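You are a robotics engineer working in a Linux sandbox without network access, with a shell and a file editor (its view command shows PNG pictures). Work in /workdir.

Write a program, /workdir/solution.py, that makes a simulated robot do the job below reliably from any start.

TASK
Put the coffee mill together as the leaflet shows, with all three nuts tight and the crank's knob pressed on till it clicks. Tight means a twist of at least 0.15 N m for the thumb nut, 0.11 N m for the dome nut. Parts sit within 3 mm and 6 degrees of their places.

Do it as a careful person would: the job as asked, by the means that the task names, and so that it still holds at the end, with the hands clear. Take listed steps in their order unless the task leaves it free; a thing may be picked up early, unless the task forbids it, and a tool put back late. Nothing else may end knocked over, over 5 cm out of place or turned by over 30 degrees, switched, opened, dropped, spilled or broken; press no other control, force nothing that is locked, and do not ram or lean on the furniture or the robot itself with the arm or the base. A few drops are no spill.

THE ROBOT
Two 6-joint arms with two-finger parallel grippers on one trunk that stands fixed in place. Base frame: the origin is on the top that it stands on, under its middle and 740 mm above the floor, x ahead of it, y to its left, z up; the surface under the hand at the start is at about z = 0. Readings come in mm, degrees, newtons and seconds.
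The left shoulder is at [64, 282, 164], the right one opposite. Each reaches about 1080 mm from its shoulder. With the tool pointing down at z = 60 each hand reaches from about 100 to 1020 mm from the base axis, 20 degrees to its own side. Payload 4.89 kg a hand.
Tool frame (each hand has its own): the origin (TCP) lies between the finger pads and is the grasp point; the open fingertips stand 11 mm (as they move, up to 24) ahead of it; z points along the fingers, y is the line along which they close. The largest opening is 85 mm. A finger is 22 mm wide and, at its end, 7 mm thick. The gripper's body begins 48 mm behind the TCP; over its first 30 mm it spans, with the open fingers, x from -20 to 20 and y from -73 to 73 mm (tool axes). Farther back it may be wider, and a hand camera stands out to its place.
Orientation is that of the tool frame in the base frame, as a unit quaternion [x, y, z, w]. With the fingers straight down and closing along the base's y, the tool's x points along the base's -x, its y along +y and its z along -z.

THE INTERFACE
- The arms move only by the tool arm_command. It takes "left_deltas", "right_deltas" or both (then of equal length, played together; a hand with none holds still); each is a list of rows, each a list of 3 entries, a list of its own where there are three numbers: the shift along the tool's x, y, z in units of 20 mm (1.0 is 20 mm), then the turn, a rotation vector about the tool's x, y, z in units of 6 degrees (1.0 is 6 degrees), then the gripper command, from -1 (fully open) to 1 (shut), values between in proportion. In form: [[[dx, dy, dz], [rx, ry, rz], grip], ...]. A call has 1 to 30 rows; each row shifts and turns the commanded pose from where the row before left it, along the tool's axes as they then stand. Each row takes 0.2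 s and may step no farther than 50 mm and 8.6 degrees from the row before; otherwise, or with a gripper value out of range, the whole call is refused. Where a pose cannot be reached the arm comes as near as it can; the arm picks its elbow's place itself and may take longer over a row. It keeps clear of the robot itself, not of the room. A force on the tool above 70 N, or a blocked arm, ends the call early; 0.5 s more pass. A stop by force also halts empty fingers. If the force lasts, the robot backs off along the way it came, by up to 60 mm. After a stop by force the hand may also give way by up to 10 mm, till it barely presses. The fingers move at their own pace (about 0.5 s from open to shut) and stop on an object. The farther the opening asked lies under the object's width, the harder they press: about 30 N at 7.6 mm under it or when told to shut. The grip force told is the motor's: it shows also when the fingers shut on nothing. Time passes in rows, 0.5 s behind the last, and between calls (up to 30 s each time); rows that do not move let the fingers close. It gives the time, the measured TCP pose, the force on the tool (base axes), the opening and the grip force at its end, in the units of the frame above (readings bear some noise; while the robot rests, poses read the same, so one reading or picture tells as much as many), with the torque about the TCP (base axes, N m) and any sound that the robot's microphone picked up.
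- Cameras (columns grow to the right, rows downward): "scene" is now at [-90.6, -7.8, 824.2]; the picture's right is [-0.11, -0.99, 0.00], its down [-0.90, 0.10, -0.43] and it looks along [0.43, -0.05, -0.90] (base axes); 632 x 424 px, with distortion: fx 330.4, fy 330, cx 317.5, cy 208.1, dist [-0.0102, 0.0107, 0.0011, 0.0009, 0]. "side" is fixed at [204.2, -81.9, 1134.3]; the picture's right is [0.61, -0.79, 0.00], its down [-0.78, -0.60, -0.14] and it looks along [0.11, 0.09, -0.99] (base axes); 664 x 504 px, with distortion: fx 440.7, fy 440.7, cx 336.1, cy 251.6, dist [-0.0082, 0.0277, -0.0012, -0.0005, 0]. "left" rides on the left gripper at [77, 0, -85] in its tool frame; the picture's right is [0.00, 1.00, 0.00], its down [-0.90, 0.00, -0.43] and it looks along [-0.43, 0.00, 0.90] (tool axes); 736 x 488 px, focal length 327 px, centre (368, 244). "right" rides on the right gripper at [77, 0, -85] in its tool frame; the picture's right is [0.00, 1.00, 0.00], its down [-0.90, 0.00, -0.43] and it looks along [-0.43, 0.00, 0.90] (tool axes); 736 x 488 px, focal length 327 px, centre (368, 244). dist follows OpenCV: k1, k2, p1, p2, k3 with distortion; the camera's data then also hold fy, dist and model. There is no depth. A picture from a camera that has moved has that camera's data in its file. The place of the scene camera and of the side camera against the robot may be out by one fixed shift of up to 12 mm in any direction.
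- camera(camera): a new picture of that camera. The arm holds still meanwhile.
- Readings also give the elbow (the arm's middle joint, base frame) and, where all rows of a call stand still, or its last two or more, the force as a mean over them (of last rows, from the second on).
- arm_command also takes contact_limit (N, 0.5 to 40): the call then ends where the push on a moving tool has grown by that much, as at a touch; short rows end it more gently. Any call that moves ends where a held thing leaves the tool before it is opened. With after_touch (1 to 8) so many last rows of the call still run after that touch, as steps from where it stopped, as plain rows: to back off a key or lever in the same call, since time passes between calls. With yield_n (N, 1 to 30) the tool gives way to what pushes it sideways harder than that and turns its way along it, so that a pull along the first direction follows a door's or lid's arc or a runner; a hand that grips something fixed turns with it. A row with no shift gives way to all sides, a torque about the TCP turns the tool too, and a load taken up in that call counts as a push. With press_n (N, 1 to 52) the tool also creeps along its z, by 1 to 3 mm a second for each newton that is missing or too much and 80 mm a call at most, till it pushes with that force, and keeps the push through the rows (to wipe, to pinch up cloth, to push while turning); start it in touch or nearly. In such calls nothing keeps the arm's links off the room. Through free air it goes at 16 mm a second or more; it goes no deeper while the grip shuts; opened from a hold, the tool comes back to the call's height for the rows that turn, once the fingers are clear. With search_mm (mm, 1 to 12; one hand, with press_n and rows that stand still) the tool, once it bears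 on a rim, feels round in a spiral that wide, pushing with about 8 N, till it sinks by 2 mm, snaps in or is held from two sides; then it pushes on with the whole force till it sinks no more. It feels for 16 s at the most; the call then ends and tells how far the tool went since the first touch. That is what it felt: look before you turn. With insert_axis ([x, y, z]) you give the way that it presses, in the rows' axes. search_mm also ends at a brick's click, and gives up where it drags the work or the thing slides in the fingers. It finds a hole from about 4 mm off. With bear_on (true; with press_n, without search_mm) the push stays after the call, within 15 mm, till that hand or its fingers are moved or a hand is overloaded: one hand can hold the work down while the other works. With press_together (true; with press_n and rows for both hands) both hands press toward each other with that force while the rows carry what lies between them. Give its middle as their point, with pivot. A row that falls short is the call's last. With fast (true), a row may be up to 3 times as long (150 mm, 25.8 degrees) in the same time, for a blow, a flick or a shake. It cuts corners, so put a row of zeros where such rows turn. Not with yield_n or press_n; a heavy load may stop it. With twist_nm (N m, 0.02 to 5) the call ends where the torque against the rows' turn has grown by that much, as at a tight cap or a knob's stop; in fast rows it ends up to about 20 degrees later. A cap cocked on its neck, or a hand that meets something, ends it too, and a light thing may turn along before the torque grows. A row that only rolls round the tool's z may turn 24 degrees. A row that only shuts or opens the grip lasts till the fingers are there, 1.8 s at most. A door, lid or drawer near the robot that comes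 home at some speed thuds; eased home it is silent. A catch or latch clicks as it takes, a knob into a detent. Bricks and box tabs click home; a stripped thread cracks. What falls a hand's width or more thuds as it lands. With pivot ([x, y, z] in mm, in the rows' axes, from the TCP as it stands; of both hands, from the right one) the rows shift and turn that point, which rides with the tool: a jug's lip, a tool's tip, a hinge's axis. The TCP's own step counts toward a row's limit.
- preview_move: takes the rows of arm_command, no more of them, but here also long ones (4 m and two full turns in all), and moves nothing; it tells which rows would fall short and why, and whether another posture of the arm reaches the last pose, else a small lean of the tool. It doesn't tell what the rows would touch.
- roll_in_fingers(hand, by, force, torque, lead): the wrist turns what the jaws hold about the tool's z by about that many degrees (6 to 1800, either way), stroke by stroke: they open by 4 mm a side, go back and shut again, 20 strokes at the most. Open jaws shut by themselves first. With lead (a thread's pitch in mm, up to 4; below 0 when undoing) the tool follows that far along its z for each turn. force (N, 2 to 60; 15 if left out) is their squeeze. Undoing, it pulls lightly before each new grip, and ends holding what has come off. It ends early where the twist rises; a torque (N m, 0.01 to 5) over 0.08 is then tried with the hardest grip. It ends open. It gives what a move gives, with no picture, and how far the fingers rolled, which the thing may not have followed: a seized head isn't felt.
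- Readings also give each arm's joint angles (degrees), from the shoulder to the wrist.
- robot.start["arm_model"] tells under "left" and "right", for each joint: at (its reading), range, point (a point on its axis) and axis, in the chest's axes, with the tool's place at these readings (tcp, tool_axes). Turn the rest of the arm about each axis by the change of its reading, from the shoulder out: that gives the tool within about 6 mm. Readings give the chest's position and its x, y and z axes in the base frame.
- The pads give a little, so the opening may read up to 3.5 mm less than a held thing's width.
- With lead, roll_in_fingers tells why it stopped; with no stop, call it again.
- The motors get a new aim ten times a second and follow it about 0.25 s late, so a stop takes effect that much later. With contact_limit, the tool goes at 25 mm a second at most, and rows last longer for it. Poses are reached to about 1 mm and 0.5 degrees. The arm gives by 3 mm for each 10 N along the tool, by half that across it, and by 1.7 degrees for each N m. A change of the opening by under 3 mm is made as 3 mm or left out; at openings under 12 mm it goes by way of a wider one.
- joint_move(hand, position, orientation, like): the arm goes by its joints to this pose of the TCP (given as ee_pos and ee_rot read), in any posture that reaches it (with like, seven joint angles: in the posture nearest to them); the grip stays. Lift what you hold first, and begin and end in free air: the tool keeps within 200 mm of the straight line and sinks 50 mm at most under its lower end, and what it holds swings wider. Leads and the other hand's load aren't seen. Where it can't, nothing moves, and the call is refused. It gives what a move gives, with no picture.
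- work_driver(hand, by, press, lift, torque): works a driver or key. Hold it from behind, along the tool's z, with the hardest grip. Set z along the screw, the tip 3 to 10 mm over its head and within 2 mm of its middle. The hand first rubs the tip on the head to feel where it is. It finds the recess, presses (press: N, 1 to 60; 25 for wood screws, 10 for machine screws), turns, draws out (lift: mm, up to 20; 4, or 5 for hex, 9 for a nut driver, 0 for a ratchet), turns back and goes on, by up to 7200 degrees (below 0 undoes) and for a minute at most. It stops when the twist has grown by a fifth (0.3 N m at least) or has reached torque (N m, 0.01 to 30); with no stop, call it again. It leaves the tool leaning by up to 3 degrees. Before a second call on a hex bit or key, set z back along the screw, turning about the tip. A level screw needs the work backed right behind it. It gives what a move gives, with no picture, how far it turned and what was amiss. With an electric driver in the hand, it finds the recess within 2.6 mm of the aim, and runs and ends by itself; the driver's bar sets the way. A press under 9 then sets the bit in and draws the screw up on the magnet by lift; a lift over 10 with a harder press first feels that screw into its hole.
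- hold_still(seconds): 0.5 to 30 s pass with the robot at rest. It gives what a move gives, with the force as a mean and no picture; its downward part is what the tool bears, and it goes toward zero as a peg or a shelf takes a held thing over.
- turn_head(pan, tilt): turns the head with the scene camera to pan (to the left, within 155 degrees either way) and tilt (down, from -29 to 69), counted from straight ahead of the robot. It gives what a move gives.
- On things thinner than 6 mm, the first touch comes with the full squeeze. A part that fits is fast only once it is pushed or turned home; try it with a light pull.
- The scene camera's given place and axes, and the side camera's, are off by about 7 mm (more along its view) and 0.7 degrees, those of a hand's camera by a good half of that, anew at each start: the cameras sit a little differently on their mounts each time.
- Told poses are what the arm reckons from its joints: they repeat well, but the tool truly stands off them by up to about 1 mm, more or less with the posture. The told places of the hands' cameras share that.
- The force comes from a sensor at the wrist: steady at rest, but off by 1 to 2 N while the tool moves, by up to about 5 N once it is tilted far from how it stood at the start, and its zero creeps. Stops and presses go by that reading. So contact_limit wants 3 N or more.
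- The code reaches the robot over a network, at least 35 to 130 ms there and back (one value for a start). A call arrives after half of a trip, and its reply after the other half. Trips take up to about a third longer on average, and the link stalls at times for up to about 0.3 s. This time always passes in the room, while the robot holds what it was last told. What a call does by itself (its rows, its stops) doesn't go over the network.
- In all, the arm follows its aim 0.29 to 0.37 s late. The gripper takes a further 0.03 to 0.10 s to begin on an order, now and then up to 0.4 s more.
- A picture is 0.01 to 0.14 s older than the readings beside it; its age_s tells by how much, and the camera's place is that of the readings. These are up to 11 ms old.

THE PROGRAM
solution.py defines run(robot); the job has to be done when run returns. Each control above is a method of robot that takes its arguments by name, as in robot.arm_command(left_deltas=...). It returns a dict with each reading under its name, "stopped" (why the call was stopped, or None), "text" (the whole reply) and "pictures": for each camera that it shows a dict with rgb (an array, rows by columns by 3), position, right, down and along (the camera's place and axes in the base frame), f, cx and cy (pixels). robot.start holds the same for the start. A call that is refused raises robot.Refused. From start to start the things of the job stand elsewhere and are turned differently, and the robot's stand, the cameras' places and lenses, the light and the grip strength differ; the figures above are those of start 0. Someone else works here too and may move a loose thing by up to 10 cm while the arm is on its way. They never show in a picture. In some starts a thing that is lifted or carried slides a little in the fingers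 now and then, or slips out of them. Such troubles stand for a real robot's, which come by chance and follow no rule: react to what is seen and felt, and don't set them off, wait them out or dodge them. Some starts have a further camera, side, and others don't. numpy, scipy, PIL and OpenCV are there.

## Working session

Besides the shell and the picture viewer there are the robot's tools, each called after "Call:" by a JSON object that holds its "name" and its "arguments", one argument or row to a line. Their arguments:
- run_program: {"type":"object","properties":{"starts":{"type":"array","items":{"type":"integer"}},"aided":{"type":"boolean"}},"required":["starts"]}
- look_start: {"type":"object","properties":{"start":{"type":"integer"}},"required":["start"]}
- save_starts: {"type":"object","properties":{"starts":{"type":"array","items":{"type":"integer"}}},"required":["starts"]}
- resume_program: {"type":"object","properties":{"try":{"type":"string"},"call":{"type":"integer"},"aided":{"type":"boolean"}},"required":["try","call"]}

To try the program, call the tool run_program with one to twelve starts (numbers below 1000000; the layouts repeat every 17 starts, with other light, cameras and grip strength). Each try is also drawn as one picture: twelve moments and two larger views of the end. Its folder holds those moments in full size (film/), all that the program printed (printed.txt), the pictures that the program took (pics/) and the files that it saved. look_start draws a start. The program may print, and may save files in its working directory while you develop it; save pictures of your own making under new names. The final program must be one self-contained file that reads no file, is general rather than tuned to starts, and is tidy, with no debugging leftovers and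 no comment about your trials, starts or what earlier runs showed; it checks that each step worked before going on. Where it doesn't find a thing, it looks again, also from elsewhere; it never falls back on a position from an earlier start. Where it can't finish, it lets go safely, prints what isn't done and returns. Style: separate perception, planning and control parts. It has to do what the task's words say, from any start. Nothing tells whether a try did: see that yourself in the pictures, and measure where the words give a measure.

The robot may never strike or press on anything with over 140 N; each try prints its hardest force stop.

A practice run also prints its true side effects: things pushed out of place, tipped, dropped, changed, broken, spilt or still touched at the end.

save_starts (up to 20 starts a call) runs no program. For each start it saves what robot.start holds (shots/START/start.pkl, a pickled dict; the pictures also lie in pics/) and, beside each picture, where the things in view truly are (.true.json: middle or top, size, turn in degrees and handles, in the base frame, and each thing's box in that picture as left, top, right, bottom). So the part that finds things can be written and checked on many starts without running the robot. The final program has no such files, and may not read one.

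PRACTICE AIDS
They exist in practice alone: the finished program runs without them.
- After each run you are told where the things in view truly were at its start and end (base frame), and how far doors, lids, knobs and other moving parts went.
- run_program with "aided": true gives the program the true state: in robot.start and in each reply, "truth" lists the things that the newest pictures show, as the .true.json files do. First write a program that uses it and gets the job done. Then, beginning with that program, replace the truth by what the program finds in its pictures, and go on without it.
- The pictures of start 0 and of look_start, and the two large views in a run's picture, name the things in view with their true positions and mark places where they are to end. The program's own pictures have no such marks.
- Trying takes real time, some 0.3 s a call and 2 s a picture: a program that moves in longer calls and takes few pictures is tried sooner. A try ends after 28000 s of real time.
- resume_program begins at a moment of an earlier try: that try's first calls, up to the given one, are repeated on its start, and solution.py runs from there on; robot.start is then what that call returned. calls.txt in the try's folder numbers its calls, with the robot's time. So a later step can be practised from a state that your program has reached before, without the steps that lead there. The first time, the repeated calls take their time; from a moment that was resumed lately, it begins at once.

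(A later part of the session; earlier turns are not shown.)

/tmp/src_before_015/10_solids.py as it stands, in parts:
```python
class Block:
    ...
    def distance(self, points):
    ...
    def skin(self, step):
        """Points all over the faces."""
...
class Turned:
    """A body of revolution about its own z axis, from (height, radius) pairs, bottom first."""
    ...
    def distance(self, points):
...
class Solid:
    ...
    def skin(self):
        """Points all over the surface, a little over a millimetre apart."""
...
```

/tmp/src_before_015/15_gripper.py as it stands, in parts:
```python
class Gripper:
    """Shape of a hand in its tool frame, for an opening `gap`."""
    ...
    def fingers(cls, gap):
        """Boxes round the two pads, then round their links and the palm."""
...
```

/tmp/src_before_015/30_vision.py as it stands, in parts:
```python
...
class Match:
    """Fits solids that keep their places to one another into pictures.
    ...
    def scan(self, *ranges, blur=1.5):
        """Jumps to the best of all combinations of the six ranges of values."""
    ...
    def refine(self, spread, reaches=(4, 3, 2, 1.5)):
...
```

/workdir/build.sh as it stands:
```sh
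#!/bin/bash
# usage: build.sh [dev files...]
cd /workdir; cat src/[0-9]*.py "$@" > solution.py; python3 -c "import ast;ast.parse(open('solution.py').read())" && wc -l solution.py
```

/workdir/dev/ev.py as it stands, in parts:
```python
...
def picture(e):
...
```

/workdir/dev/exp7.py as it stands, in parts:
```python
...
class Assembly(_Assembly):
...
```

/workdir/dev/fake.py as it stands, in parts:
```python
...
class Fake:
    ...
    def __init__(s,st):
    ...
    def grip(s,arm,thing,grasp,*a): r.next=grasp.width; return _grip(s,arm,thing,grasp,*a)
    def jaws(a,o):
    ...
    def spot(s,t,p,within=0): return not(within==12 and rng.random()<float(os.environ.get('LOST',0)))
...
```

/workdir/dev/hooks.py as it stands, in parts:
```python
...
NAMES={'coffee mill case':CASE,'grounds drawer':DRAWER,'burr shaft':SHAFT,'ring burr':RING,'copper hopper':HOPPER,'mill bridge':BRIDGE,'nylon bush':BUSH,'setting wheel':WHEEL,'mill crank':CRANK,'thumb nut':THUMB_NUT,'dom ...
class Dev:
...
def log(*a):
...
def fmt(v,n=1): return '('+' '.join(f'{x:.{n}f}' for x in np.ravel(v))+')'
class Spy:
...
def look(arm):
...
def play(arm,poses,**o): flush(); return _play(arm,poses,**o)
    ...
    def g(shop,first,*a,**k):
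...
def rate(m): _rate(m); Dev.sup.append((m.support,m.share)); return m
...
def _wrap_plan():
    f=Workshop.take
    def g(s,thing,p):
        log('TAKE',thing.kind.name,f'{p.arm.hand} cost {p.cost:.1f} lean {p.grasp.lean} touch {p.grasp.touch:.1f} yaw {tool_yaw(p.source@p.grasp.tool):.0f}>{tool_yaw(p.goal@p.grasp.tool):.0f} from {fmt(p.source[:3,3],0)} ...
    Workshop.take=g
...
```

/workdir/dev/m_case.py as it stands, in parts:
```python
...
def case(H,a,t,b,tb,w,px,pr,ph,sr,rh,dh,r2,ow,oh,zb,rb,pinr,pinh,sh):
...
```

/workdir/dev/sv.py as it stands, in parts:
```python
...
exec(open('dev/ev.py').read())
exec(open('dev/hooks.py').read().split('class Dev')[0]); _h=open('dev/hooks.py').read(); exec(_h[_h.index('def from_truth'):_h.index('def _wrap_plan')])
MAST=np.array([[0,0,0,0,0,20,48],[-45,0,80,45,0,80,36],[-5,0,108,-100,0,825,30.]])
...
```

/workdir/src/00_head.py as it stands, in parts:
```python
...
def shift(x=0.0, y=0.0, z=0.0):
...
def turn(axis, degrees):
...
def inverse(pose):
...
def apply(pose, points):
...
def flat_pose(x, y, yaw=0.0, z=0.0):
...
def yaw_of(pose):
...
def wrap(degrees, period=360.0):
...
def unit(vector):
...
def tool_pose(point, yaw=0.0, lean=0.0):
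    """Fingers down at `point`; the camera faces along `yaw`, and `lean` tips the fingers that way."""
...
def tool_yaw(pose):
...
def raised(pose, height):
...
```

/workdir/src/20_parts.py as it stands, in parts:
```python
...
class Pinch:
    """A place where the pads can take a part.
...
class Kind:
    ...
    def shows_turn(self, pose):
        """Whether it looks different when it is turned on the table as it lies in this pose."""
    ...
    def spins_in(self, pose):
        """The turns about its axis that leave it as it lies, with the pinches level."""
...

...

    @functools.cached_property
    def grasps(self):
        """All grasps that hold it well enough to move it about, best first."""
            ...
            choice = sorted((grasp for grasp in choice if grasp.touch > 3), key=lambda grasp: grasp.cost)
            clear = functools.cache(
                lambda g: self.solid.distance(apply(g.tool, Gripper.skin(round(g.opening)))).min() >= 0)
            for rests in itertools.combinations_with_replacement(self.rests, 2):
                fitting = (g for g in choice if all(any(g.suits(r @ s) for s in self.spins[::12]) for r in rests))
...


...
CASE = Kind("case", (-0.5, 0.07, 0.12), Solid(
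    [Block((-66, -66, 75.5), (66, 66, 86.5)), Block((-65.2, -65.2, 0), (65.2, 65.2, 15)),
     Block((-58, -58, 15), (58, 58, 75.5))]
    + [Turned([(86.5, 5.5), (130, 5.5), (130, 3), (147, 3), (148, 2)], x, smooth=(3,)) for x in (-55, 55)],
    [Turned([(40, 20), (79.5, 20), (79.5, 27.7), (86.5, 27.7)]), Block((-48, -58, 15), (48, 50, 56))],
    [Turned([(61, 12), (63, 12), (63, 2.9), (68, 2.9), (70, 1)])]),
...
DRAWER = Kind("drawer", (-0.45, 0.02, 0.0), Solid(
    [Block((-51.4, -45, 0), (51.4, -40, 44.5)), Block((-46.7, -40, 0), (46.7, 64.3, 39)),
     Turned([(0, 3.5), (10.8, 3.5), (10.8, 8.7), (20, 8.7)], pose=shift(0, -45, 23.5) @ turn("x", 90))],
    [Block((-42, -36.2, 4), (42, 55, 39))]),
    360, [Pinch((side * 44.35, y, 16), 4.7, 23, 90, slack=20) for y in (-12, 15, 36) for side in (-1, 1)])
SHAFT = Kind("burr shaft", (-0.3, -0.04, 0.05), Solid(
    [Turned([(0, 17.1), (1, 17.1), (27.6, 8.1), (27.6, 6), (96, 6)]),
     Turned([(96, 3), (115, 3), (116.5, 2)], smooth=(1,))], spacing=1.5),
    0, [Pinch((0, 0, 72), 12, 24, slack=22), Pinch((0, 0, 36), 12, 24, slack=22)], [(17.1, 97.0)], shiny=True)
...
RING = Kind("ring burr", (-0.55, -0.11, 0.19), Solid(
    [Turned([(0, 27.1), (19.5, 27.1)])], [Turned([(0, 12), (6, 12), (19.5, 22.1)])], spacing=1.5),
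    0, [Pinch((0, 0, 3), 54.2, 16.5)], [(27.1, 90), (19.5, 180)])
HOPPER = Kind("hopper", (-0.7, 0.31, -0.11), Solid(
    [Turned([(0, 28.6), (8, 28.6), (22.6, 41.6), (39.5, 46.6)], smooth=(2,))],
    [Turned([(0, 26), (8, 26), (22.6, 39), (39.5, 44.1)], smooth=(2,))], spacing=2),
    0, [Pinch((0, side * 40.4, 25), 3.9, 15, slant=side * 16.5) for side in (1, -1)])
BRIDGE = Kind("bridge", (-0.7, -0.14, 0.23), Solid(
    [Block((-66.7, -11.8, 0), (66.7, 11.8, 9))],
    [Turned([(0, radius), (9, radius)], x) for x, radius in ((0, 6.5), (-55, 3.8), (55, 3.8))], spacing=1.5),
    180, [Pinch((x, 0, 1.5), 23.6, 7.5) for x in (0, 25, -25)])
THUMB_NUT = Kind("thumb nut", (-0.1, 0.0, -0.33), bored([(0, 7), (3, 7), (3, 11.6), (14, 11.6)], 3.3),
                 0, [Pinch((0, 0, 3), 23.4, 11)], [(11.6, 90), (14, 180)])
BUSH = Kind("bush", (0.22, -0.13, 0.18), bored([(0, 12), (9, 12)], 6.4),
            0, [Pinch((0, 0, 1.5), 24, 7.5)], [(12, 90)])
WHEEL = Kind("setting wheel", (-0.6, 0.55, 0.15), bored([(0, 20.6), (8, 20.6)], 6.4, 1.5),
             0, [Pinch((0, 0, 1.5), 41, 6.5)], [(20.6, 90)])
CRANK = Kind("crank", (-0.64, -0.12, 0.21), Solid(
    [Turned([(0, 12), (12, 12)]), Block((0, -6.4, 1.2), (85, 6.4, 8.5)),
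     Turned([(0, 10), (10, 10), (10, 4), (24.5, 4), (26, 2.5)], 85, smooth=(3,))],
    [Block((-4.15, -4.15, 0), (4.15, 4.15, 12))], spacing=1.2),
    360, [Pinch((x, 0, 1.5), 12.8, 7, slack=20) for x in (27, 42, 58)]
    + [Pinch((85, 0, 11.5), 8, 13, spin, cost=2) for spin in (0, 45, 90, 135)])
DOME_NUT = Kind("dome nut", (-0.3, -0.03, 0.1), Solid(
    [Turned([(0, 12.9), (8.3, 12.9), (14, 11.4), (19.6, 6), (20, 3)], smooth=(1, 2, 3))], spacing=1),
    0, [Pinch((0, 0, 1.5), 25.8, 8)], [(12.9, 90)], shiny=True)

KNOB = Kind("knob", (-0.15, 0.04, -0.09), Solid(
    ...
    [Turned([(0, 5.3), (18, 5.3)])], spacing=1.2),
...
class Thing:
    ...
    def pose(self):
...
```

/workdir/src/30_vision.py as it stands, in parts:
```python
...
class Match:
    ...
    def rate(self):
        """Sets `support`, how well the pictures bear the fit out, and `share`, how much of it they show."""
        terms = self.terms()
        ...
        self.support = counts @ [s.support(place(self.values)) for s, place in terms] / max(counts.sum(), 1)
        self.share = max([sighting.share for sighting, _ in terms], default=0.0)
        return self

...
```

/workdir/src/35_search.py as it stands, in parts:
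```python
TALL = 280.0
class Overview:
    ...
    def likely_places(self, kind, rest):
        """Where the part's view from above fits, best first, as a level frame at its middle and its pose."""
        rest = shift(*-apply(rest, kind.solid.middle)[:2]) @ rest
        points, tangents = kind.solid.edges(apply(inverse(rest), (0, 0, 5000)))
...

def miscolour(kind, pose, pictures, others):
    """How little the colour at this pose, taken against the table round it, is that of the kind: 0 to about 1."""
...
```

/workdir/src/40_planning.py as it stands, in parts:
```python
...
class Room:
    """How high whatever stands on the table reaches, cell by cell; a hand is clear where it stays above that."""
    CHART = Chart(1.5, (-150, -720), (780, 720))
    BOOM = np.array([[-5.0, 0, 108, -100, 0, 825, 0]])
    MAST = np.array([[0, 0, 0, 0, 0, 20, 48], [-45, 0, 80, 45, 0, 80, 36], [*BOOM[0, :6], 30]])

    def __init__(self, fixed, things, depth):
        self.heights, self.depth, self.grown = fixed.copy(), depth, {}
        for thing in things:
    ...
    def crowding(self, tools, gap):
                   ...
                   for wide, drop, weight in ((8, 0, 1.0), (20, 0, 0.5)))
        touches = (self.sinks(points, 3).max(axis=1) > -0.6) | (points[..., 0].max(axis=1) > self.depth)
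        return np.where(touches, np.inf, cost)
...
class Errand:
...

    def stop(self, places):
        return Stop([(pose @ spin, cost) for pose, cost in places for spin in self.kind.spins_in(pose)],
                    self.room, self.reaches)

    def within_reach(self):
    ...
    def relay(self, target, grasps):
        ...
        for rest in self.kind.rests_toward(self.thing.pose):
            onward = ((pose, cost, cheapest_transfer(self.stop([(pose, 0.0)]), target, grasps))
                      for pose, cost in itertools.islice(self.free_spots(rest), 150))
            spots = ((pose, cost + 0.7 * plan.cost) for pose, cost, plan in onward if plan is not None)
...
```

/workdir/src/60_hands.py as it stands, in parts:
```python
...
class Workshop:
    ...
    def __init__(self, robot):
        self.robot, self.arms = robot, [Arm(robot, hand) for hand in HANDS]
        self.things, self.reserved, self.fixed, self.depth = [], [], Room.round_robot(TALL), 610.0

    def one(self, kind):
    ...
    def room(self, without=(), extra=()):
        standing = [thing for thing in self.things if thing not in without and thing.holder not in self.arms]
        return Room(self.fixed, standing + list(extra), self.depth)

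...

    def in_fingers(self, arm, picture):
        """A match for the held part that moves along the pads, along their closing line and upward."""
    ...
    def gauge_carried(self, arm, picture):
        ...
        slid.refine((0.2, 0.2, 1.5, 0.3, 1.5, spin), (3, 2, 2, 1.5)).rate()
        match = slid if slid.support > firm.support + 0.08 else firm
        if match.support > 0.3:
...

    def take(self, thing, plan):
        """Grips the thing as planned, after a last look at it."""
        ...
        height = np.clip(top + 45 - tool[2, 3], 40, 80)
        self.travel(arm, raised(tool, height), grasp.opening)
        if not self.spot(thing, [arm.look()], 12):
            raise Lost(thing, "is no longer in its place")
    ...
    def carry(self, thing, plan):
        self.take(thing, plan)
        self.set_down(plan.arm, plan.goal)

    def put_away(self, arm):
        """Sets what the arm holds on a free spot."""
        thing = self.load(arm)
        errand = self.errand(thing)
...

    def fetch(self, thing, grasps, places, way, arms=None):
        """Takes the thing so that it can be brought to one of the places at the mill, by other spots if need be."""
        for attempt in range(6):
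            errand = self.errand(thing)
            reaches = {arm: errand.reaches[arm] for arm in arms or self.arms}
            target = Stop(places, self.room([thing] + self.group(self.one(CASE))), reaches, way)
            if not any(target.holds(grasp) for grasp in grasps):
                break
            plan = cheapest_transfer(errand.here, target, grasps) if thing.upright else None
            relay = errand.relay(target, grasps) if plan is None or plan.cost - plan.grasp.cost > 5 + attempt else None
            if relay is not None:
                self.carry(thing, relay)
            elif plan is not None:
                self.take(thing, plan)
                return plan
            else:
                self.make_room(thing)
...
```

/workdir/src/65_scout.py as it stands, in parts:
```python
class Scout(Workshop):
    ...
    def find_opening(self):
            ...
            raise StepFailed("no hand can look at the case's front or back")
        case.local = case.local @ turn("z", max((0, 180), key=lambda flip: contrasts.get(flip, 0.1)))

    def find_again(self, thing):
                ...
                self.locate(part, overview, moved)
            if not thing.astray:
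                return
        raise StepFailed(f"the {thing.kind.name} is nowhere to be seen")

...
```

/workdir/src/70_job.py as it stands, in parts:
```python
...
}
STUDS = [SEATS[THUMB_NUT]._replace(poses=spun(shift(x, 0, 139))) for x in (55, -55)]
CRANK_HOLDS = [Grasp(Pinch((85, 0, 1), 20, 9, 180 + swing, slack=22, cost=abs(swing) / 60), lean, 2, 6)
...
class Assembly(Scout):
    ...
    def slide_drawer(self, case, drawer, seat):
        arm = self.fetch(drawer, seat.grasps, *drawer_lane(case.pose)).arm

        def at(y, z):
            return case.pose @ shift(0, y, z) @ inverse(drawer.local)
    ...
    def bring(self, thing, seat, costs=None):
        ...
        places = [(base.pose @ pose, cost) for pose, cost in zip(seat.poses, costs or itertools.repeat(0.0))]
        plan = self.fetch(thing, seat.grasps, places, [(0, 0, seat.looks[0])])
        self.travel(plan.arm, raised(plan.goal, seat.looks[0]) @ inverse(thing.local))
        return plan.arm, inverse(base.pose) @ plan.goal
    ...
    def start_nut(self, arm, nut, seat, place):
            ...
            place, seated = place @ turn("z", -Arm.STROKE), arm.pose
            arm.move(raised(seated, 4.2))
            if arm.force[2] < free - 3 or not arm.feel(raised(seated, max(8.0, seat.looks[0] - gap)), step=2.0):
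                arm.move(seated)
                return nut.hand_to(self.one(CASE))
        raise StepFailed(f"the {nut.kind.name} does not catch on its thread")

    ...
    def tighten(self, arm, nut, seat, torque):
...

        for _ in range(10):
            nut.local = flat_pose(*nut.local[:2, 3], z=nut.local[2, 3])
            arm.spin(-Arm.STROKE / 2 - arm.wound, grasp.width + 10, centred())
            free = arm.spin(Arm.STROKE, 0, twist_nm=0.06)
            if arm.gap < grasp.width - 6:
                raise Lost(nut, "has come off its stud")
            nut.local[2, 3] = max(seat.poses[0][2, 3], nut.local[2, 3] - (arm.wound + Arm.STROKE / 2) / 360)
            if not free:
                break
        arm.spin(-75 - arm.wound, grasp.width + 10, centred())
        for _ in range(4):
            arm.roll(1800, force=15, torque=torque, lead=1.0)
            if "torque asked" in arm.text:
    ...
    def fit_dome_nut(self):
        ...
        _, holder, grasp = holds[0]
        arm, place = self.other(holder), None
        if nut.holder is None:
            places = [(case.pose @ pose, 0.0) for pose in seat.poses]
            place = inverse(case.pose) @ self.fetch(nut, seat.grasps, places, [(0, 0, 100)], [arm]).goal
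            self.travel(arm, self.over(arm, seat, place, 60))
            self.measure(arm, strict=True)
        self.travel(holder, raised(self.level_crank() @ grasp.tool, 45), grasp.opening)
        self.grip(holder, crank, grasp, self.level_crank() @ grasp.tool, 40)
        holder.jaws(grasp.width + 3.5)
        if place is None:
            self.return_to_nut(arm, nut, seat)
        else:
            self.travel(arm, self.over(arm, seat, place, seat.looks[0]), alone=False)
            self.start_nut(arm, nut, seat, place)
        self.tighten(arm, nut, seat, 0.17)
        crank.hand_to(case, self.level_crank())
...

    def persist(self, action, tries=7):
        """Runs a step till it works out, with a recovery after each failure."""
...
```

```bash
cd /workdir && cp -r src src_015 && python3 - <<'E'
import re
def sub(f,a,b,n=1):
    s=open(f).read(); assert s.count(a)>=1,(f,a); assert n!=1 or s.count(a)==1,(f,a,s.count(a)); open(f,'w').write(s.replace(a,b))
# parts
sub('src/20_parts.py','''    [Turned([(0, 12.9), (8.3, 12.9), (14, 11.4), (19.6, 6), (20, 3)], smooth=(1, 2, 3))], spacing=1),
    0, [Pinch((0, 0, 1.5), 25.8, 8)], [(12.9, 90)], shiny=True)''','''    [Turned([(0, 12.6), (11, 12.6), (14.4, 11.4), (17.4, 8.7), (19.3, 4.7), (20, 0)], smooth=(1, 2, 3, 4))],
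    [Turned([(0, 4.3), (1, 3.3), (10, 3.3)])], spacing=1),
    0, [Pinch((0, 0, 1.5), 25.5, 9.5)], [(12.6, 88), (15.2, 106)], shiny=True)''')
sub('src/20_parts.py','''            clear = functools.cache(
                lambda g: self.solid.distance(apply(g.tool, Gripper.skin(round(g.opening)))).min() >= 0)
''','''            clear = functools.cache(self.leaves_room)
''')
sub('src/20_parts.py','''    @functools.cached_property
    def grasps(self):''','''    def leaves_room(self, grasp):
        """Whether the open hand touches the part nowhere."""
        palm = Gripper.fingers(grasp.opening)[-1]
        return (self.solid.distance(apply(grasp.tool, Gripper.skin(round(grasp.opening)))).min() >= 0
                and palm.distance(apply(inverse(grasp.tool), self.solid.skin[::3])).min() > 3)

    def lying(self, rest):
        """The pose `rest`, shifted so that the part's middle is over the origin."""
        return shift(*-apply(rest, self.solid.middle)[:2]) @ rest

    @functools.cached_property
    def grasps(self):''')
sub('src/35_search.py','rest = shift(*-apply(rest, kind.solid.middle)[:2]) @ rest','rest = kind.lying(rest)')
sub('src/30_vision.py','''        """Sets `support`, how well the pictures bear the fit out, and `share`, how much of it they show."""''',
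'''        """Sets `support`, how well the pictures bear the fit out, and how much they show: `share` and `extent`."""''')
sub('src/30_vision.py','''        self.share = max([sighting.share for sighting, _ in terms], default=0.0)
''','''        self.share, self.extent = max([sighting.share for sighting, _ in terms], default=0.0), counts.sum()
''')
sub('src/35_search.py','''def miscolour(kind''','''def likeliest_lie(kind, place, pictures, others):
    """Tries all ways in which a part can lie near a place; returns the match that explains most of the close-ups."""
    matches, span = [], np.arange(-10, 10.1, 1.0)
    for rest in map(kind.lying, kind.rests):
        turns = kind.shows_turn(rest)
        for yaw in np.arange(0, kind.period or 360, 15) if turns else [0]:
            frame = flat_pose(*place, yaw)
            match = Match([(kind.solid, frame @ rest)], frame, pictures, others)
            matches.append(match.scan(span, span, 0, 0, 0, 0).refine((2, 2, 0.1, 0, 0, 5 * turns)).rate())
    return max(matches, key=lambda match: (match.support - 0.25) * match.extent)


def miscolour(kind''')
# scout
sub('src/65_scout.py','contrasts.get(flip, 0.1)','contrasts.get(flip, 0.33)')
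sub('src/65_scout.py','''            if not thing.astray:
                return
''','''            if not thing.astray:
                return self.examine(thing)
''')
# hands
sub('src/60_hands.py','''        match = slid if slid.support > firm.support + 0.08 else firm''','''        match = slid if slid.support > firm.support + (0.13 if load.kind.shiny else 0.08) else firm''')
sub('src/60_hands.py','''    def in_fingers(self, arm, picture):''','''    def examine(self, thing):
        """Looks at a part that may have tumbled from close by and from two sides, to see how it lies."""
        place, pictures = apply(thing.pose, thing.kind.solid.middle)[:2], []
        for _ in range(2 * (len(thing.kind.rests) > 1)):
            arm = self.go_to_any([
                (tool_pose((*place, 10), yaw, lean) @ shift(z=-away), away / 40 + abs(lean) / 15
                 + sum(3 * max(0.0, 1 - abs(wrap(yaw - tool_yaw(picture.tool))) / 120) for picture in pictures))
                for away in (65, 100, 150) for yaw in range(0, 360, 20) for lean in (0, 25)], 85)
            pictures += [arm.look()] if arm else []
        if pictures:
            match = likeliest_lie(thing.kind, place, pictures, self.scenery([thing]))
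            if match.support > 0.3:
                thing.local = match.pose

    def in_fingers(self, arm, picture):''')
sub('src/60_hands.py','''    def take(self, thing, plan):''','''    def take(self, thing, plan, alone=True):''')
sub('src/60_hands.py','''        self.travel(arm, raised(tool, height), grasp.opening)
        if not self.spot''','''        self.travel(arm, raised(tool, height), grasp.opening, alone)
        if not self.spot''')
sub('src/60_hands.py','''        self.set_down(plan.arm, plan.goal)

''','''        self.set_down(plan.arm, plan.goal)
        if min(plan.source[2, 2], plan.goal[2, 2]) < 0.95:
            self.examine(thing)

''')
sub('src/60_hands.py','''    def fetch(self, thing, grasps, places, way, arms=None):
        """Takes the thing so that it can be brought to one of the places at the mill, by other spots if need be."""
        for attempt in range(6):
            errand = self.errand(thing)
            reaches = {arm: errand.reaches[arm] for arm in arms or self.arms}
            target = Stop(places, self.room([thing] + self.group(self.one(CASE))), reaches, way)
            if not any(target.holds(grasp) for grasp in grasps):
                break
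            plan = cheapest_transfer(errand.here, target, grasps) if thing.upright else None
            relay = errand.relay(target, grasps) if plan is None or plan.cost - plan.grasp.cost > 5 + attempt else None
            if relay is not None:
                self.carry(thing, relay)
            elif plan is not None:
                self.take(thing, plan)
                return plan
''','''    def stage(self, thing, grasps, places, way, reaches=None):
        """Plans to bring the thing to one of the places at the mill; first moves it to a handier spot if need be.

        If `reaches` are given, they hold for that last transfer.
        """
        for attempt in range(8):
            errand = self.errand(thing)
            target = Stop(places, self.room([thing] + self.group(self.one(CASE))), reaches or errand.reaches, way)
            if not any(target.holds(grasp) for grasp in grasps):
                break
            plan = errand.onward(thing.pose, target, grasps) if thing.upright else None
            relay = errand.relay(target, grasps) if plan is None or plan.cost - plan.grasp.cost > 5 + attempt else None
            if relay is not None:
                self.carry(thing, relay)
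            elif plan is not None:
                return plan
''')
sub('src/40_planning.py','''    def stop(self, places):
        return Stop([(pose @ spin, cost) for pose, cost in places for spin in self.kind.spins_in(pose)],
                    self.room, self.reaches)
''','''    def stop(self, places, reaches=None):
        return Stop([(pose @ spin, cost) for pose, cost in places for spin in self.kind.spins_in(pose)],
                    self.room, reaches or self.reaches)

    def onward(self, pose, target, grasps):
        """The best transfer to `target` with the part lying in this pose."""
        return cheapest_transfer(self.stop([(pose, 0.0)], target.reaches), target, grasps)
''')
sub('src/40_planning.py','''            onward = ((pose, cost, cheapest_transfer(self.stop([(pose, 0.0)]), target, grasps))
''','''            onward = ((pose, cost, self.onward(pose, target, grasps))
''')
# job
sub('src/70_job.py','''        arm = self.fetch(drawer, seat.grasps, *drawer_lane(case.pose)).arm

''','''        plan = self.stage(drawer, seat.grasps, *drawer_lane(case.pose))
        self.take(drawer, plan)
        arm = plan.arm

''')
sub('src/70_job.py','''        plan = self.fetch(thing, seat.grasps, places, [(0, 0, seat.looks[0])])
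''','''        plan = self.stage(thing, seat.grasps, places, [(0, 0, seat.looks[0])])
        self.take(thing, plan)
''')
sub('src/70_job.py','''            arm.move(raised(seated, 4.2))
            if arm.force[2] < free - 3 or not arm.feel(raised(seated, max(8.0, seat.looks[0] - gap)), step=2.0):
                arm.move(seated)
                return nut.hand_to(self.one(CASE))
''','''            for lift in (4, 7):
                arm.play([raised(seated, lift)] * 4)
                if arm.force[2] < free - 2.7:
                    arm.move(seated)
                    return nut.hand_to(self.one(CASE))
            arm.feel(raised(seated, max(9.0, seat.looks[0] - gap)), step=2.0)
''')
sub('src/70_job.py','''        for _ in range(10):
            nut.local = flat_pose(*nut.local[:2, 3], z=nut.local[2, 3])
            arm.spin(-Arm.STROKE / 2 - arm.wound, grasp.width + 10, centred())
            free = arm.spin(Arm.STROKE, 0, twist_nm=0.06)
            if arm.gap < grasp.width - 6:
                raise Lost(nut, "has come off its stud")
            nut.local[2, 3] = max(seat.poses[0][2, 3], nut.local[2, 3] - (arm.wound + Arm.STROKE / 2) / 360)
            if not free:
                break
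''','''        nut.local, stalls = flat_pose(*nut.local[:2, 3], z=nut.local[2, 3]), 0
        while stalls < 2 and nut.local[2, 3] > seat.poses[0][2, 3] + 1.0:
            arm.spin(-Arm.STROKE / 2 - arm.wound, grasp.width + 10, centred())
            stalls += not arm.spin(Arm.STROKE, 0, twist_nm=0.09)
            if arm.gap < grasp.width - 6:
                raise Lost(nut, "has come off its stud")
            nut.local[2, 3] -= PITCH * (arm.wound + Arm.STROKE / 2) / 360
''')
sub('src/70_job.py','lead=1.0)','lead=PITCH)')
sub('src/70_job.py','''STUDS = [''','''PITCH = 1.0
STUDS = [''')
sub('src/70_job.py','''        arm, place = self.other(holder), None
        if nut.holder is None:
            places = [(case.pose @ pose, 0.0) for pose in seat.poses]
            place = inverse(case.pose) @ self.fetch(nut, seat.grasps, places, [(0, 0, 100)], [arm]).goal
            self.travel(arm, self.over(arm, seat, place, 60))
            self.measure(arm, strict=True)
        self.travel(holder, raised(self.level_crank() @ grasp.tool, 45), grasp.opening)
        self.grip(holder, crank, grasp, self.level_crank() @ grasp.tool, 40)
        holder.jaws(grasp.width + 3.5)
        if place is None:
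            self.return_to_nut(arm, nut, seat)
        else:
            self.travel(arm, self.over(arm, seat, place, seat.looks[0]), alone=False)
            self.start_nut(arm, nut, seat, place)
''','''        arm, plan = self.other(holder), None
        if nut.holder is None:
            holding = holder.kinematics.links(holder.kinematics.solve(self.level_crank() @ grasp.tool))
            plan = self.stage(nut, seat.grasps, [(case.pose @ pose, 0.0) for pose in seat.poses],
                              [(0, 0, seat.looks[0])], {arm: Reach(arm.kinematics, holding, self.room([nut]))})
        self.travel(holder, raised(self.level_crank() @ grasp.tool, 45), grasp.opening)
        self.spot_mill([holder.look()])
        self.grip(holder, crank, grasp, self.level_crank() @ grasp.tool, 40)
        holder.jaws(grasp.width + 3.5)
        if plan is None:
            self.return_to_nut(arm, nut, seat)
        else:
            place = flat_pose(0, 0, yaw_of(plan.goal) - yaw_of(case.pose)) @ seat.poses[0]
            self.take(nut, plan, alone=False)
            self.travel(arm, self.over(arm, seat, place, seat.looks[0]), alone=False)
            self.start_nut(arm, nut, seat, place)
''')
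sub('src/70_job.py','def persist(self, action, tries=7)','def persist(self, action, tries=10)')
sub('dev/hooks.py','''    def g(s,thing,p):''','''    def g(s,thing,p,**o):''')
sub('dev/hooks.py','return f(s,thing,p)','return f(s,thing,p,**o)')
E
cat dev/fake.py dev/allfake.sh
```

```text
# kinematic stand-in for the robot: checks planning and control flow offline
import pickle,sys,time,os
exec(compile(open('/workdir/solution.py').read(),'solution.py','exec'))
import glob,json
def truth_of(st):
    T={}
    for f in glob.glob(f'/workdir/shots/{st%17}/pics/*.true.json'):
        for t in json.load(open(f))['things']: T[(t['name'],tuple(t['centre']))]=t
    T=list(T.values())
    if st==10: T.append(dict(name='setting wheel',centre=[270,-330,4],yaw=0,tilt=0))
    if st==7: [t for t in T if t['name']=='burr shaft'][0]['yaw']=2
    if st==15: T.append(dict(name='crank knob',centre=[250,-400,15],yaw=10,tilt=80))
    return T
class Fake:
    Refused=RuntimeError
    def __init__(s,st):
        s.start=pickle.load(open(f'/workdir/shots/{st}/start.pkl','rb')); s.start['truth']=truth_of(st); s.t=0; s.width={}; s.spins=0; s.snap=False; s.gap={h:85.2 for h in HANDS}; s.pose={}; s.kin={h:Kinematics(s.start,h) for h in HANDS}
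        for h in HANDS: s.pose[h]=shift(*s.start[h+'_ee_pos']); s.pose[h][:3,:3]=Rotation.from_quat(s.start[h+'_ee_rot']).as_matrix()
    def reply(s,stopped=None):
        r=dict(time_s=s.t,stopped=stopped,text='heard: snap' if s.snap else '')
        for h in HANDS:
            q=s.kin[h].solve(s.pose[h]); assert q is not None,('no ik',h,s.pose[h])
            r.update({h+'_ee_pos':s.pose[h][:3,3],h+'_ee_rot':Rotation.from_matrix(s.pose[h][:3,:3]).as_quat(),h+'_contact_force':[0,0,-3*s.t],h+'_moment':[0,0,0],h+'_finger_gap':s.gap[h],h+'_joint angles':np.insert(q,2,0)})
        return r
    def arm_command(s,**kw):
        for h in HANDS:
            rows=kw.get(h+'_deltas',[]); assert len(rows)<=30
            for d,r,g in rows:
                assert np.linalg.norm(d)*20<=50 and np.linalg.norm(r)*6<=(24 if abs(r[0])+abs(r[1])+np.linalg.norm(d)<1e-6 else 8.6) and -1<=g<=1,(d,r,g)
                s.pose[h]=s.pose[h]@twist(np.r_[np.array(d)*20,np.array(r)*6]); s.t+=0.2/(1+('left_deltas' in kw and 'right_deltas' in kw)); s.gap[h]=(1-g)*42.5
                assert s.kin[h].solve(s.pose[h]) is not None,('no ik on way',h,s.pose[h])
                if g==1 and s.width.get(h): s.gap[h]=s.width[h]
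                if g<1 and (1-g)*42.5>s.width.get(h,0)+15: s.width[h]=0
        s.snap=kw.get('press_n',0)>20; s.t+=0.75; s.spins+='twist_nm' in kw; return s.reply('twist' if 'twist_nm' in kw and s.spins%6==0 else None)
    def hold_still(s,**kw): return s.reply()
    def roll_in_fingers(s,hand,**kw): s.t+=30; s.gap[hand]+=8; return {**s.reply(),'text':'torque asked'}
    def camera(s,camera):
        C=s.pose[camera]@Gripper.CAMERA; s.t+=0.65
        return dict(pictures={camera:dict(rgb=np.zeros((488,736,3),np.uint8),f=327.2,cx=368,cy=244,position=C[:3,3],right=C[:3,0],down=C[:3,1],along=C[:3,2])})
def fixed_from_truth(truth,things):
    mask=np.zeros(Room.CHART.shape,np.uint8); x,y=np.moveaxis(Room.CHART.places,-1,0)
    for t in truth:
        if t['name'] in NAMES or t['size'][0]>600 or t['size'][1]>600: continue
        P=flat_pose(*t['centre'][:2],t['yaw']); q=apply(inverse(P),np.dstack([Room.CHART.places,np.zeros(Room.CHART.shape)]))
        mask|=(abs(q[...,0])<t['size'][0]/2)&(abs(q[...,1])<t['size'][1]/2)
    mask|=(abs(y)>540)&(x>290)
    return 1.0-mask,np.ones(mask.shape)
def fake_run(st):
    global bare_share,lintel_contrast
    r=Fake(st); Dev.calls=0; Dev.events=[]; open('log.txt','a').write(f'=========== {st}\n'); true=from_truth(r.start['truth']); rng=np.random.default_rng(st)
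    def grip(s,arm,thing,grasp,*a): r.next=grasp.width; return _grip(s,arm,thing,grasp,*a)
    def jaws(a,o):
        if o==0: r.width[a.hand]=r.next
        return _jaws(a,o)
    Arm.jaws=jaws
    def find(o,kind,known,rest,fitted=()):
        if len(Dev.shop.things)==13: return next(t.pose for t in Dev.shop.things if t.kind is kind and t not in known)
        return [t.pose for t in true if t.kind is kind][sum(t.kind is kind for t in known)]
    def spot(s,t,p,within=0): return not(within==12 and rng.random()<float(os.environ.get('LOST',0)))
    def bare_share(p,things,chart):
        share,views=fixed_from_truth(r.start['truth'],things)
        for t in true[:]:
            if not any(k.kind is t.kind for k in things): share[chart.cells(apply(t.pose,t.kind.solid.skin))]=0
        return share,views
    lintel_contrast=lambda p,pose:log('   SIDE',round(yaw_of(pose))) or 0.3*(abs(wrap(yaw_of(pose)-yaw_of(Dev.shop.one(CASE).pose)))<90)
    Overview.find=find; Workshop.spot=spot; Workshop.grip=grip; t0=time.time(); print(st,end=' '); run(r); print('   cpu',round(time.time()-t0))
_grip=Workshop.grip; _jaws=Arm.jaws; FAKE=True
Workshop.gauge_carried=lambda s,*a,**k:None; Workshop.gauge_gripped=lambda s,*a,**k:None
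def _rate(m): m.support=m.share=0.7; return m
Match.scan=lambda m,*a,**k:m; Match.refine=lambda m,*a,**k:m; Match.rate=_rate
square_angle=lambda pose,*a:float(int(pose[0,3]*77)%90-45)
_st=Assembly.standoff; Assembly.standoff=lambda s,*a:_st(s,*a)+6
calibrate_on_fingers=lambda p:None; calibrate_on_solid=lambda p,s,pose,o:pose
checkpoint=lambda *a:None
_feel=Arm.feel
Arm.feel=lambda a,*p,**k:_feel(a,*p,**k) and not(a.opening==0 and a.gap==0 and k.get('force')==4.0)
if __name__=='__main__':
    D='/tmp/fk'+os.environ.get('K',''); os.makedirs(D,exist_ok=True); os.chdir(D); open('log.txt','w')
    for st in (map(int,sys.argv[1:]) if sys.argv[1:] else range(17)): fake_run(st)
#!/bin/bash
cd /workdir; export OMP_NUM_THREADS=1
K=2 timeout 570 python3 dev/fake.py 9 10 11 12 13 14 15 16 > /tmp/o2.txt 2>&1 &
timeout 570 python3 dev/fake.py 0 1 2 3 4 5 6 7 8 > /tmp/o1.txt 2>&1; wait; cat /tmp/o1.txt /tmp/o2.txt | sed 's/The coffee mill is put together./ok/' | tr '\n' ' ' | sed -E 's/   cpu [0-9]+ /&\n/g; s/(t [0-9]+)\.[0-9]+/\1/g'
```

```bash
cd /workdir && cat > dev/sub.py <<'E'
def sub(f,a,b,n=1):
    s=open(f).read(); assert s.count(a)>=1,(f,a); assert n!=1 or s.count(a)==1,(f,a,s.count(a)); open(f,'w').write(s.replace(a,b))
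E
python3 - <<'E'
exec(open('dev/sub.py').read())
sub('src/40_planning.py','''    """How high whatever stands on the table reaches, cell by cell; a hand is clear where it stays above that."""''',
'''    """How high whatever stands on the table reaches, cell by cell; a hand is clear where it stays above that.

    `shunned` are tool poses at which a grasp has failed before.
    """''')
sub('src/40_planning.py','''    def __init__(self, fixed, things, depth):
        self.heights, self.depth, self.grown = fixed.copy(), depth, {}''','''    def __init__(self, fixed, things, depth, shunned=()):
        self.heights, self.depth, self.shunned, self.grown = fixed.copy(), depth, shunned, {}''')
sub('src/40_planning.py','''        touches = (self.sinks''','''        for pose in self.shunned:
            misses = np.linalg.norm(tools - pose, axis=1)
            cost += 4.0 * ((misses[:, 3] < 14) & (misses[:, :3].max(axis=1) < 0.6))
        touches = (self.sinks''')
sub('src/60_hands.py','''        self.things, self.reserved, self.fixed, self.depth = [], [], Room.round_robot(TALL), 610.0
''','''        self.things, self.reserved, self.shunned = [], [], []
        self.fixed, self.depth = Room.round_robot(TALL), 610.0
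''')
sub('src/60_hands.py','return Room(self.fixed, standing + list(extra), self.depth)','return Room(self.fixed, standing + list(extra), self.depth, self.shunned)')
sub('src/60_hands.py','''        self.travel(arm, raised(tool, height), grasp.opening, alone)
        if not self.spot(thing, [arm.look()], 12):
            raise Lost(thing, "is no longer in its place")
        tool = thing.pose @ grasp.tool
        self.grip(arm, thing, grasp, tool, height)
''','''        try:
            self.travel(arm, raised(tool, height), grasp.opening, alone)
            if not self.spot(thing, [arm.look()], 12):
                raise Lost(thing, "is no longer in its place")
            tool = thing.pose @ grasp.tool
            self.grip(arm, thing, grasp, tool, height)
        except StepFailed:
            self.shunned.append(tool)
            raise
''')
sub('dev/fake.py','''checkpoint=lambda *a:None''','''checkpoint=lambda *a:None
likeliest_lie=lambda kind,place,*a:type('M',(),dict(support=0))''')
E
./build.sh dev/hooks.py dev/exp7.py && dev/allfake.sh
```

```text
2413 solution.py
0 ok t 714 calls 304 cpu 49    cpu 50 
1 ok t 654 calls 277 cpu 80    cpu 32 
2 ok t 676 calls 287 cpu 110    cpu 30 
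3 ok t 651 calls 278 cpu 142    cpu 33 
4 ok t 732 calls 314 cpu 181    cpu 40 
5 ok t 682 calls 291 cpu 213    cpu 32 
6 ok t 700 calls 297 cpu 257    cpu 44 
7 ok t 794 calls 338 cpu 310    cpu 54 
8 ok t 708 calls 308 cpu 347    cpu 37 
9 ok t 676 calls 292 cpu 43    cpu 44 
10 ok t 666 calls 285 cpu 79    cpu 37 
11 ok t 724 calls 306 cpu 120    cpu 41 
12 ok t 653 calls 276 cpu 146    cpu 27 
13 ok t 648 calls 278 cpu 174    cpu 28 
14 ok t 682 calls 289 cpu 207    cpu 33 
15 ok t 719 calls 307 cpu 257    cpu 50 
16 ok t 678 calls 288 cpu 287    cpu 30 
```

```bash
cd /workdir && cat > dev/exp8.py <<'E'
def true_of(thing):
    mid=apply(thing.pose,thing.kind.solid.middle); T=[t for t in Dev.truth or [] if NAMES.get(t['name']) is thing.kind]
    t=min(T,key=lambda t:np.linalg.norm(mid-t['centre'])) if T else None
    return f'belief {fmt(mid,0)} tilt {np.degrees(np.arccos(np.clip(thing.pose[2,2],-1,1))):.0f} truth '+(f"{fmt(t['centre'],0)} tilt {t['tilt']}" if t else 'unseen')
def drops(s):
    rng=np.random.default_rng(int(s.robot.start['left_ee_pos'][0]*10+s.robot.start['right_ee_pos'][0]*7))
    order=[DOME_NUT,THUMB_NUT,RING,KNOB,DOME_NUT,THUMB_NUT,BUSH,WHEEL,SHAFT,BRIDGE,CRANK,HOPPER,DRAWER]
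    for n,kind in enumerate(order):
        thing=[t for t in s.things if t.kind is kind][-(n>3)]
        try:
            plan=s.errand(thing).aside()
            if plan is None: log('DROP no plan',kind.name); continue
            arm=plan.arm; s.take(thing,plan); h=rng.uniform(90,220); lean=rng.choice([0,0,25,40]) if kind not in (DRAWER,) else 0
            end=raised(plan.goal,h)@inverse(thing.local); way=unit(np.r_[rng.normal(size=2),0])*45
            for ang in (lean,-lean,0):
                e=end@turn('y',ang)
                if s.reaches(s.room())[arm].effort([shift(*-way)@e,shift(*way)@e])[0]<np.inf: break
            s.travel(arm,shift(*-way)@e); arm.opening=min(85,arm.grasp.opening); thing.hand_to(None,raised(plan.goal,0)); arm.move(e,shift(*way)@e); arm.move(arm.aim); thing.lose()
            log('DROP',kind.name,'h %.0f lean %d'%(h,ang)); s.find_again(thing); log('DROPPED',kind.name,true_of(thing))
            for _ in range(3):
                if thing.upright: break
                s.move_aside(thing); log('ERECTED',kind.name,true_of(thing))
        except StepFailed as e:
            log('DROP TROUBLE',kind.name,e,true_of(thing))
            try:
                for t in s.things:
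                    if t.astray:
                        try: s.find_again(t); log('REFOUND',t.kind.name,true_of(t))
                        except StepFailed as e: log('NOT FOUND',t.kind.name); t.astray=False
                for a in filter(s.load,s.arms): s.put_away(a)
            except StepFailed as e: log('GIVE UP',e); return
        except Exception: log(traceback.format_exc())
Assembly.ONLY=staticmethod(lambda s:[('find the parts',s.explore),('drop the parts',lambda:drops(s))])
_ll=likeliest_lie
def likeliest_lie(kind,*a):
    m=_ll(kind,*a); log('    LIE',kind.name,'up %.2f sup %.2f n %d'%(m.pose[2,2],m.support,getattr(m,'extent',0))); return m
E
./build.sh dev/hooks.py dev/exp7.py dev/exp8.py && sed -i 's/^likeliest_lie=.*/likeliest_lie=lambda kind,place,*a:type("M",(),dict(support=0))/' dev/fake.py && OMP_NUM_THREADS=1 python3 dev/fake.py 15 && grep -E "DROP|ERECT|Error|GIVE" /tmp/fk/log.txt | cut -c1-140 | tail -22
```

```text
2449 solution.py
15 The coffee mill is put together.
t 600.0999999999992 calls 298 cpu 66
   cpu 67
[112 241s] DROPPED knob belief (405 -175 15) tilt 80 truth unseen
[125 264s] ERECTED knob belief (405 -175 15) tilt 80 truth unseen
[139 287s] ERECTED knob belief (405 -175 15) tilt 80 truth unseen
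[152 311s] ERECTED knob belief (405 -175 15) tilt 80 truth unseen
[160 324s] DROP dome nut h 126 lean 0
[170 343s] DROPPED dome nut belief (380 -50 10) tilt 0 truth unseen
[177 356s] DROP thumb nut h 112 lean 25
[187 375s] DROPPED thumb nut belief (380 125 7) tilt 0 truth unseen
[194 390s] DROP bush h 137 lean 40
[204 409s] DROPPED bush belief (380 200 4) tilt 0 truth unseen
[211 424s] DROP setting wheel h 148 lean 40
[221 443s] DROPPED setting wheel belief (230 75 4) tilt 0 truth unseen
[228 459s] DROP burr shaft h 125 lean 0
[238 478s] DROPPED burr shaft belief (355 275 58) tilt 0 truth unseen
[246 492s] DROP bridge h 123 lean 25
[252 501s] DROPPED bridge belief (380 350 4) tilt 0 truth unseen
[259 516s] DROP crank h 178 lean -40
[266 526s] DROPPED crank belief (357 449 13) tilt 0 truth unseen
[275 547s] DROP hopper h 119 lean 0
[283 565s] DROPPED hopper belief (355 -323 19) tilt 0 truth unseen
[290 580s] DROP drawer h 143 lean 0
[297 596s] DROPPED drawer belief (233 175 22) tilt 0 truth unseen
```

```bash
cd /workdir && python3 - <<'E'
exec(open('dev/sub.py').read())
sub('dev/exp8.py','''            for _ in range(3):
                if thing.upright: break
                s.move_aside(thing); log('ERECTED',kind.name,true_of(thing))
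''','''            if not thing.upright:
                s.stage(thing,SEATS[kind].grasps,[(p,0.0) for p in spun(shift(330,0,200))],[(0,0,20)]); log('ERECTED',kind.name,true_of(thing))
''')
E
./build.sh dev/hooks.py dev/exp7.py dev/exp8.py && OMP_NUM_THREADS=1 python3 dev/fake.py 15 && grep -E "TROUB|ERECT|Error|GIVE" /tmp/fk/log.txt | cut -c1-140 | tail -22
```

```text
2448 solution.py
15 The coffee mill is put together.
t 579.3499999999966 calls 281 cpu 66
   cpu 67
[139 292s] ERECTED knob belief (405 -100 21) tilt 0 truth unseen
```

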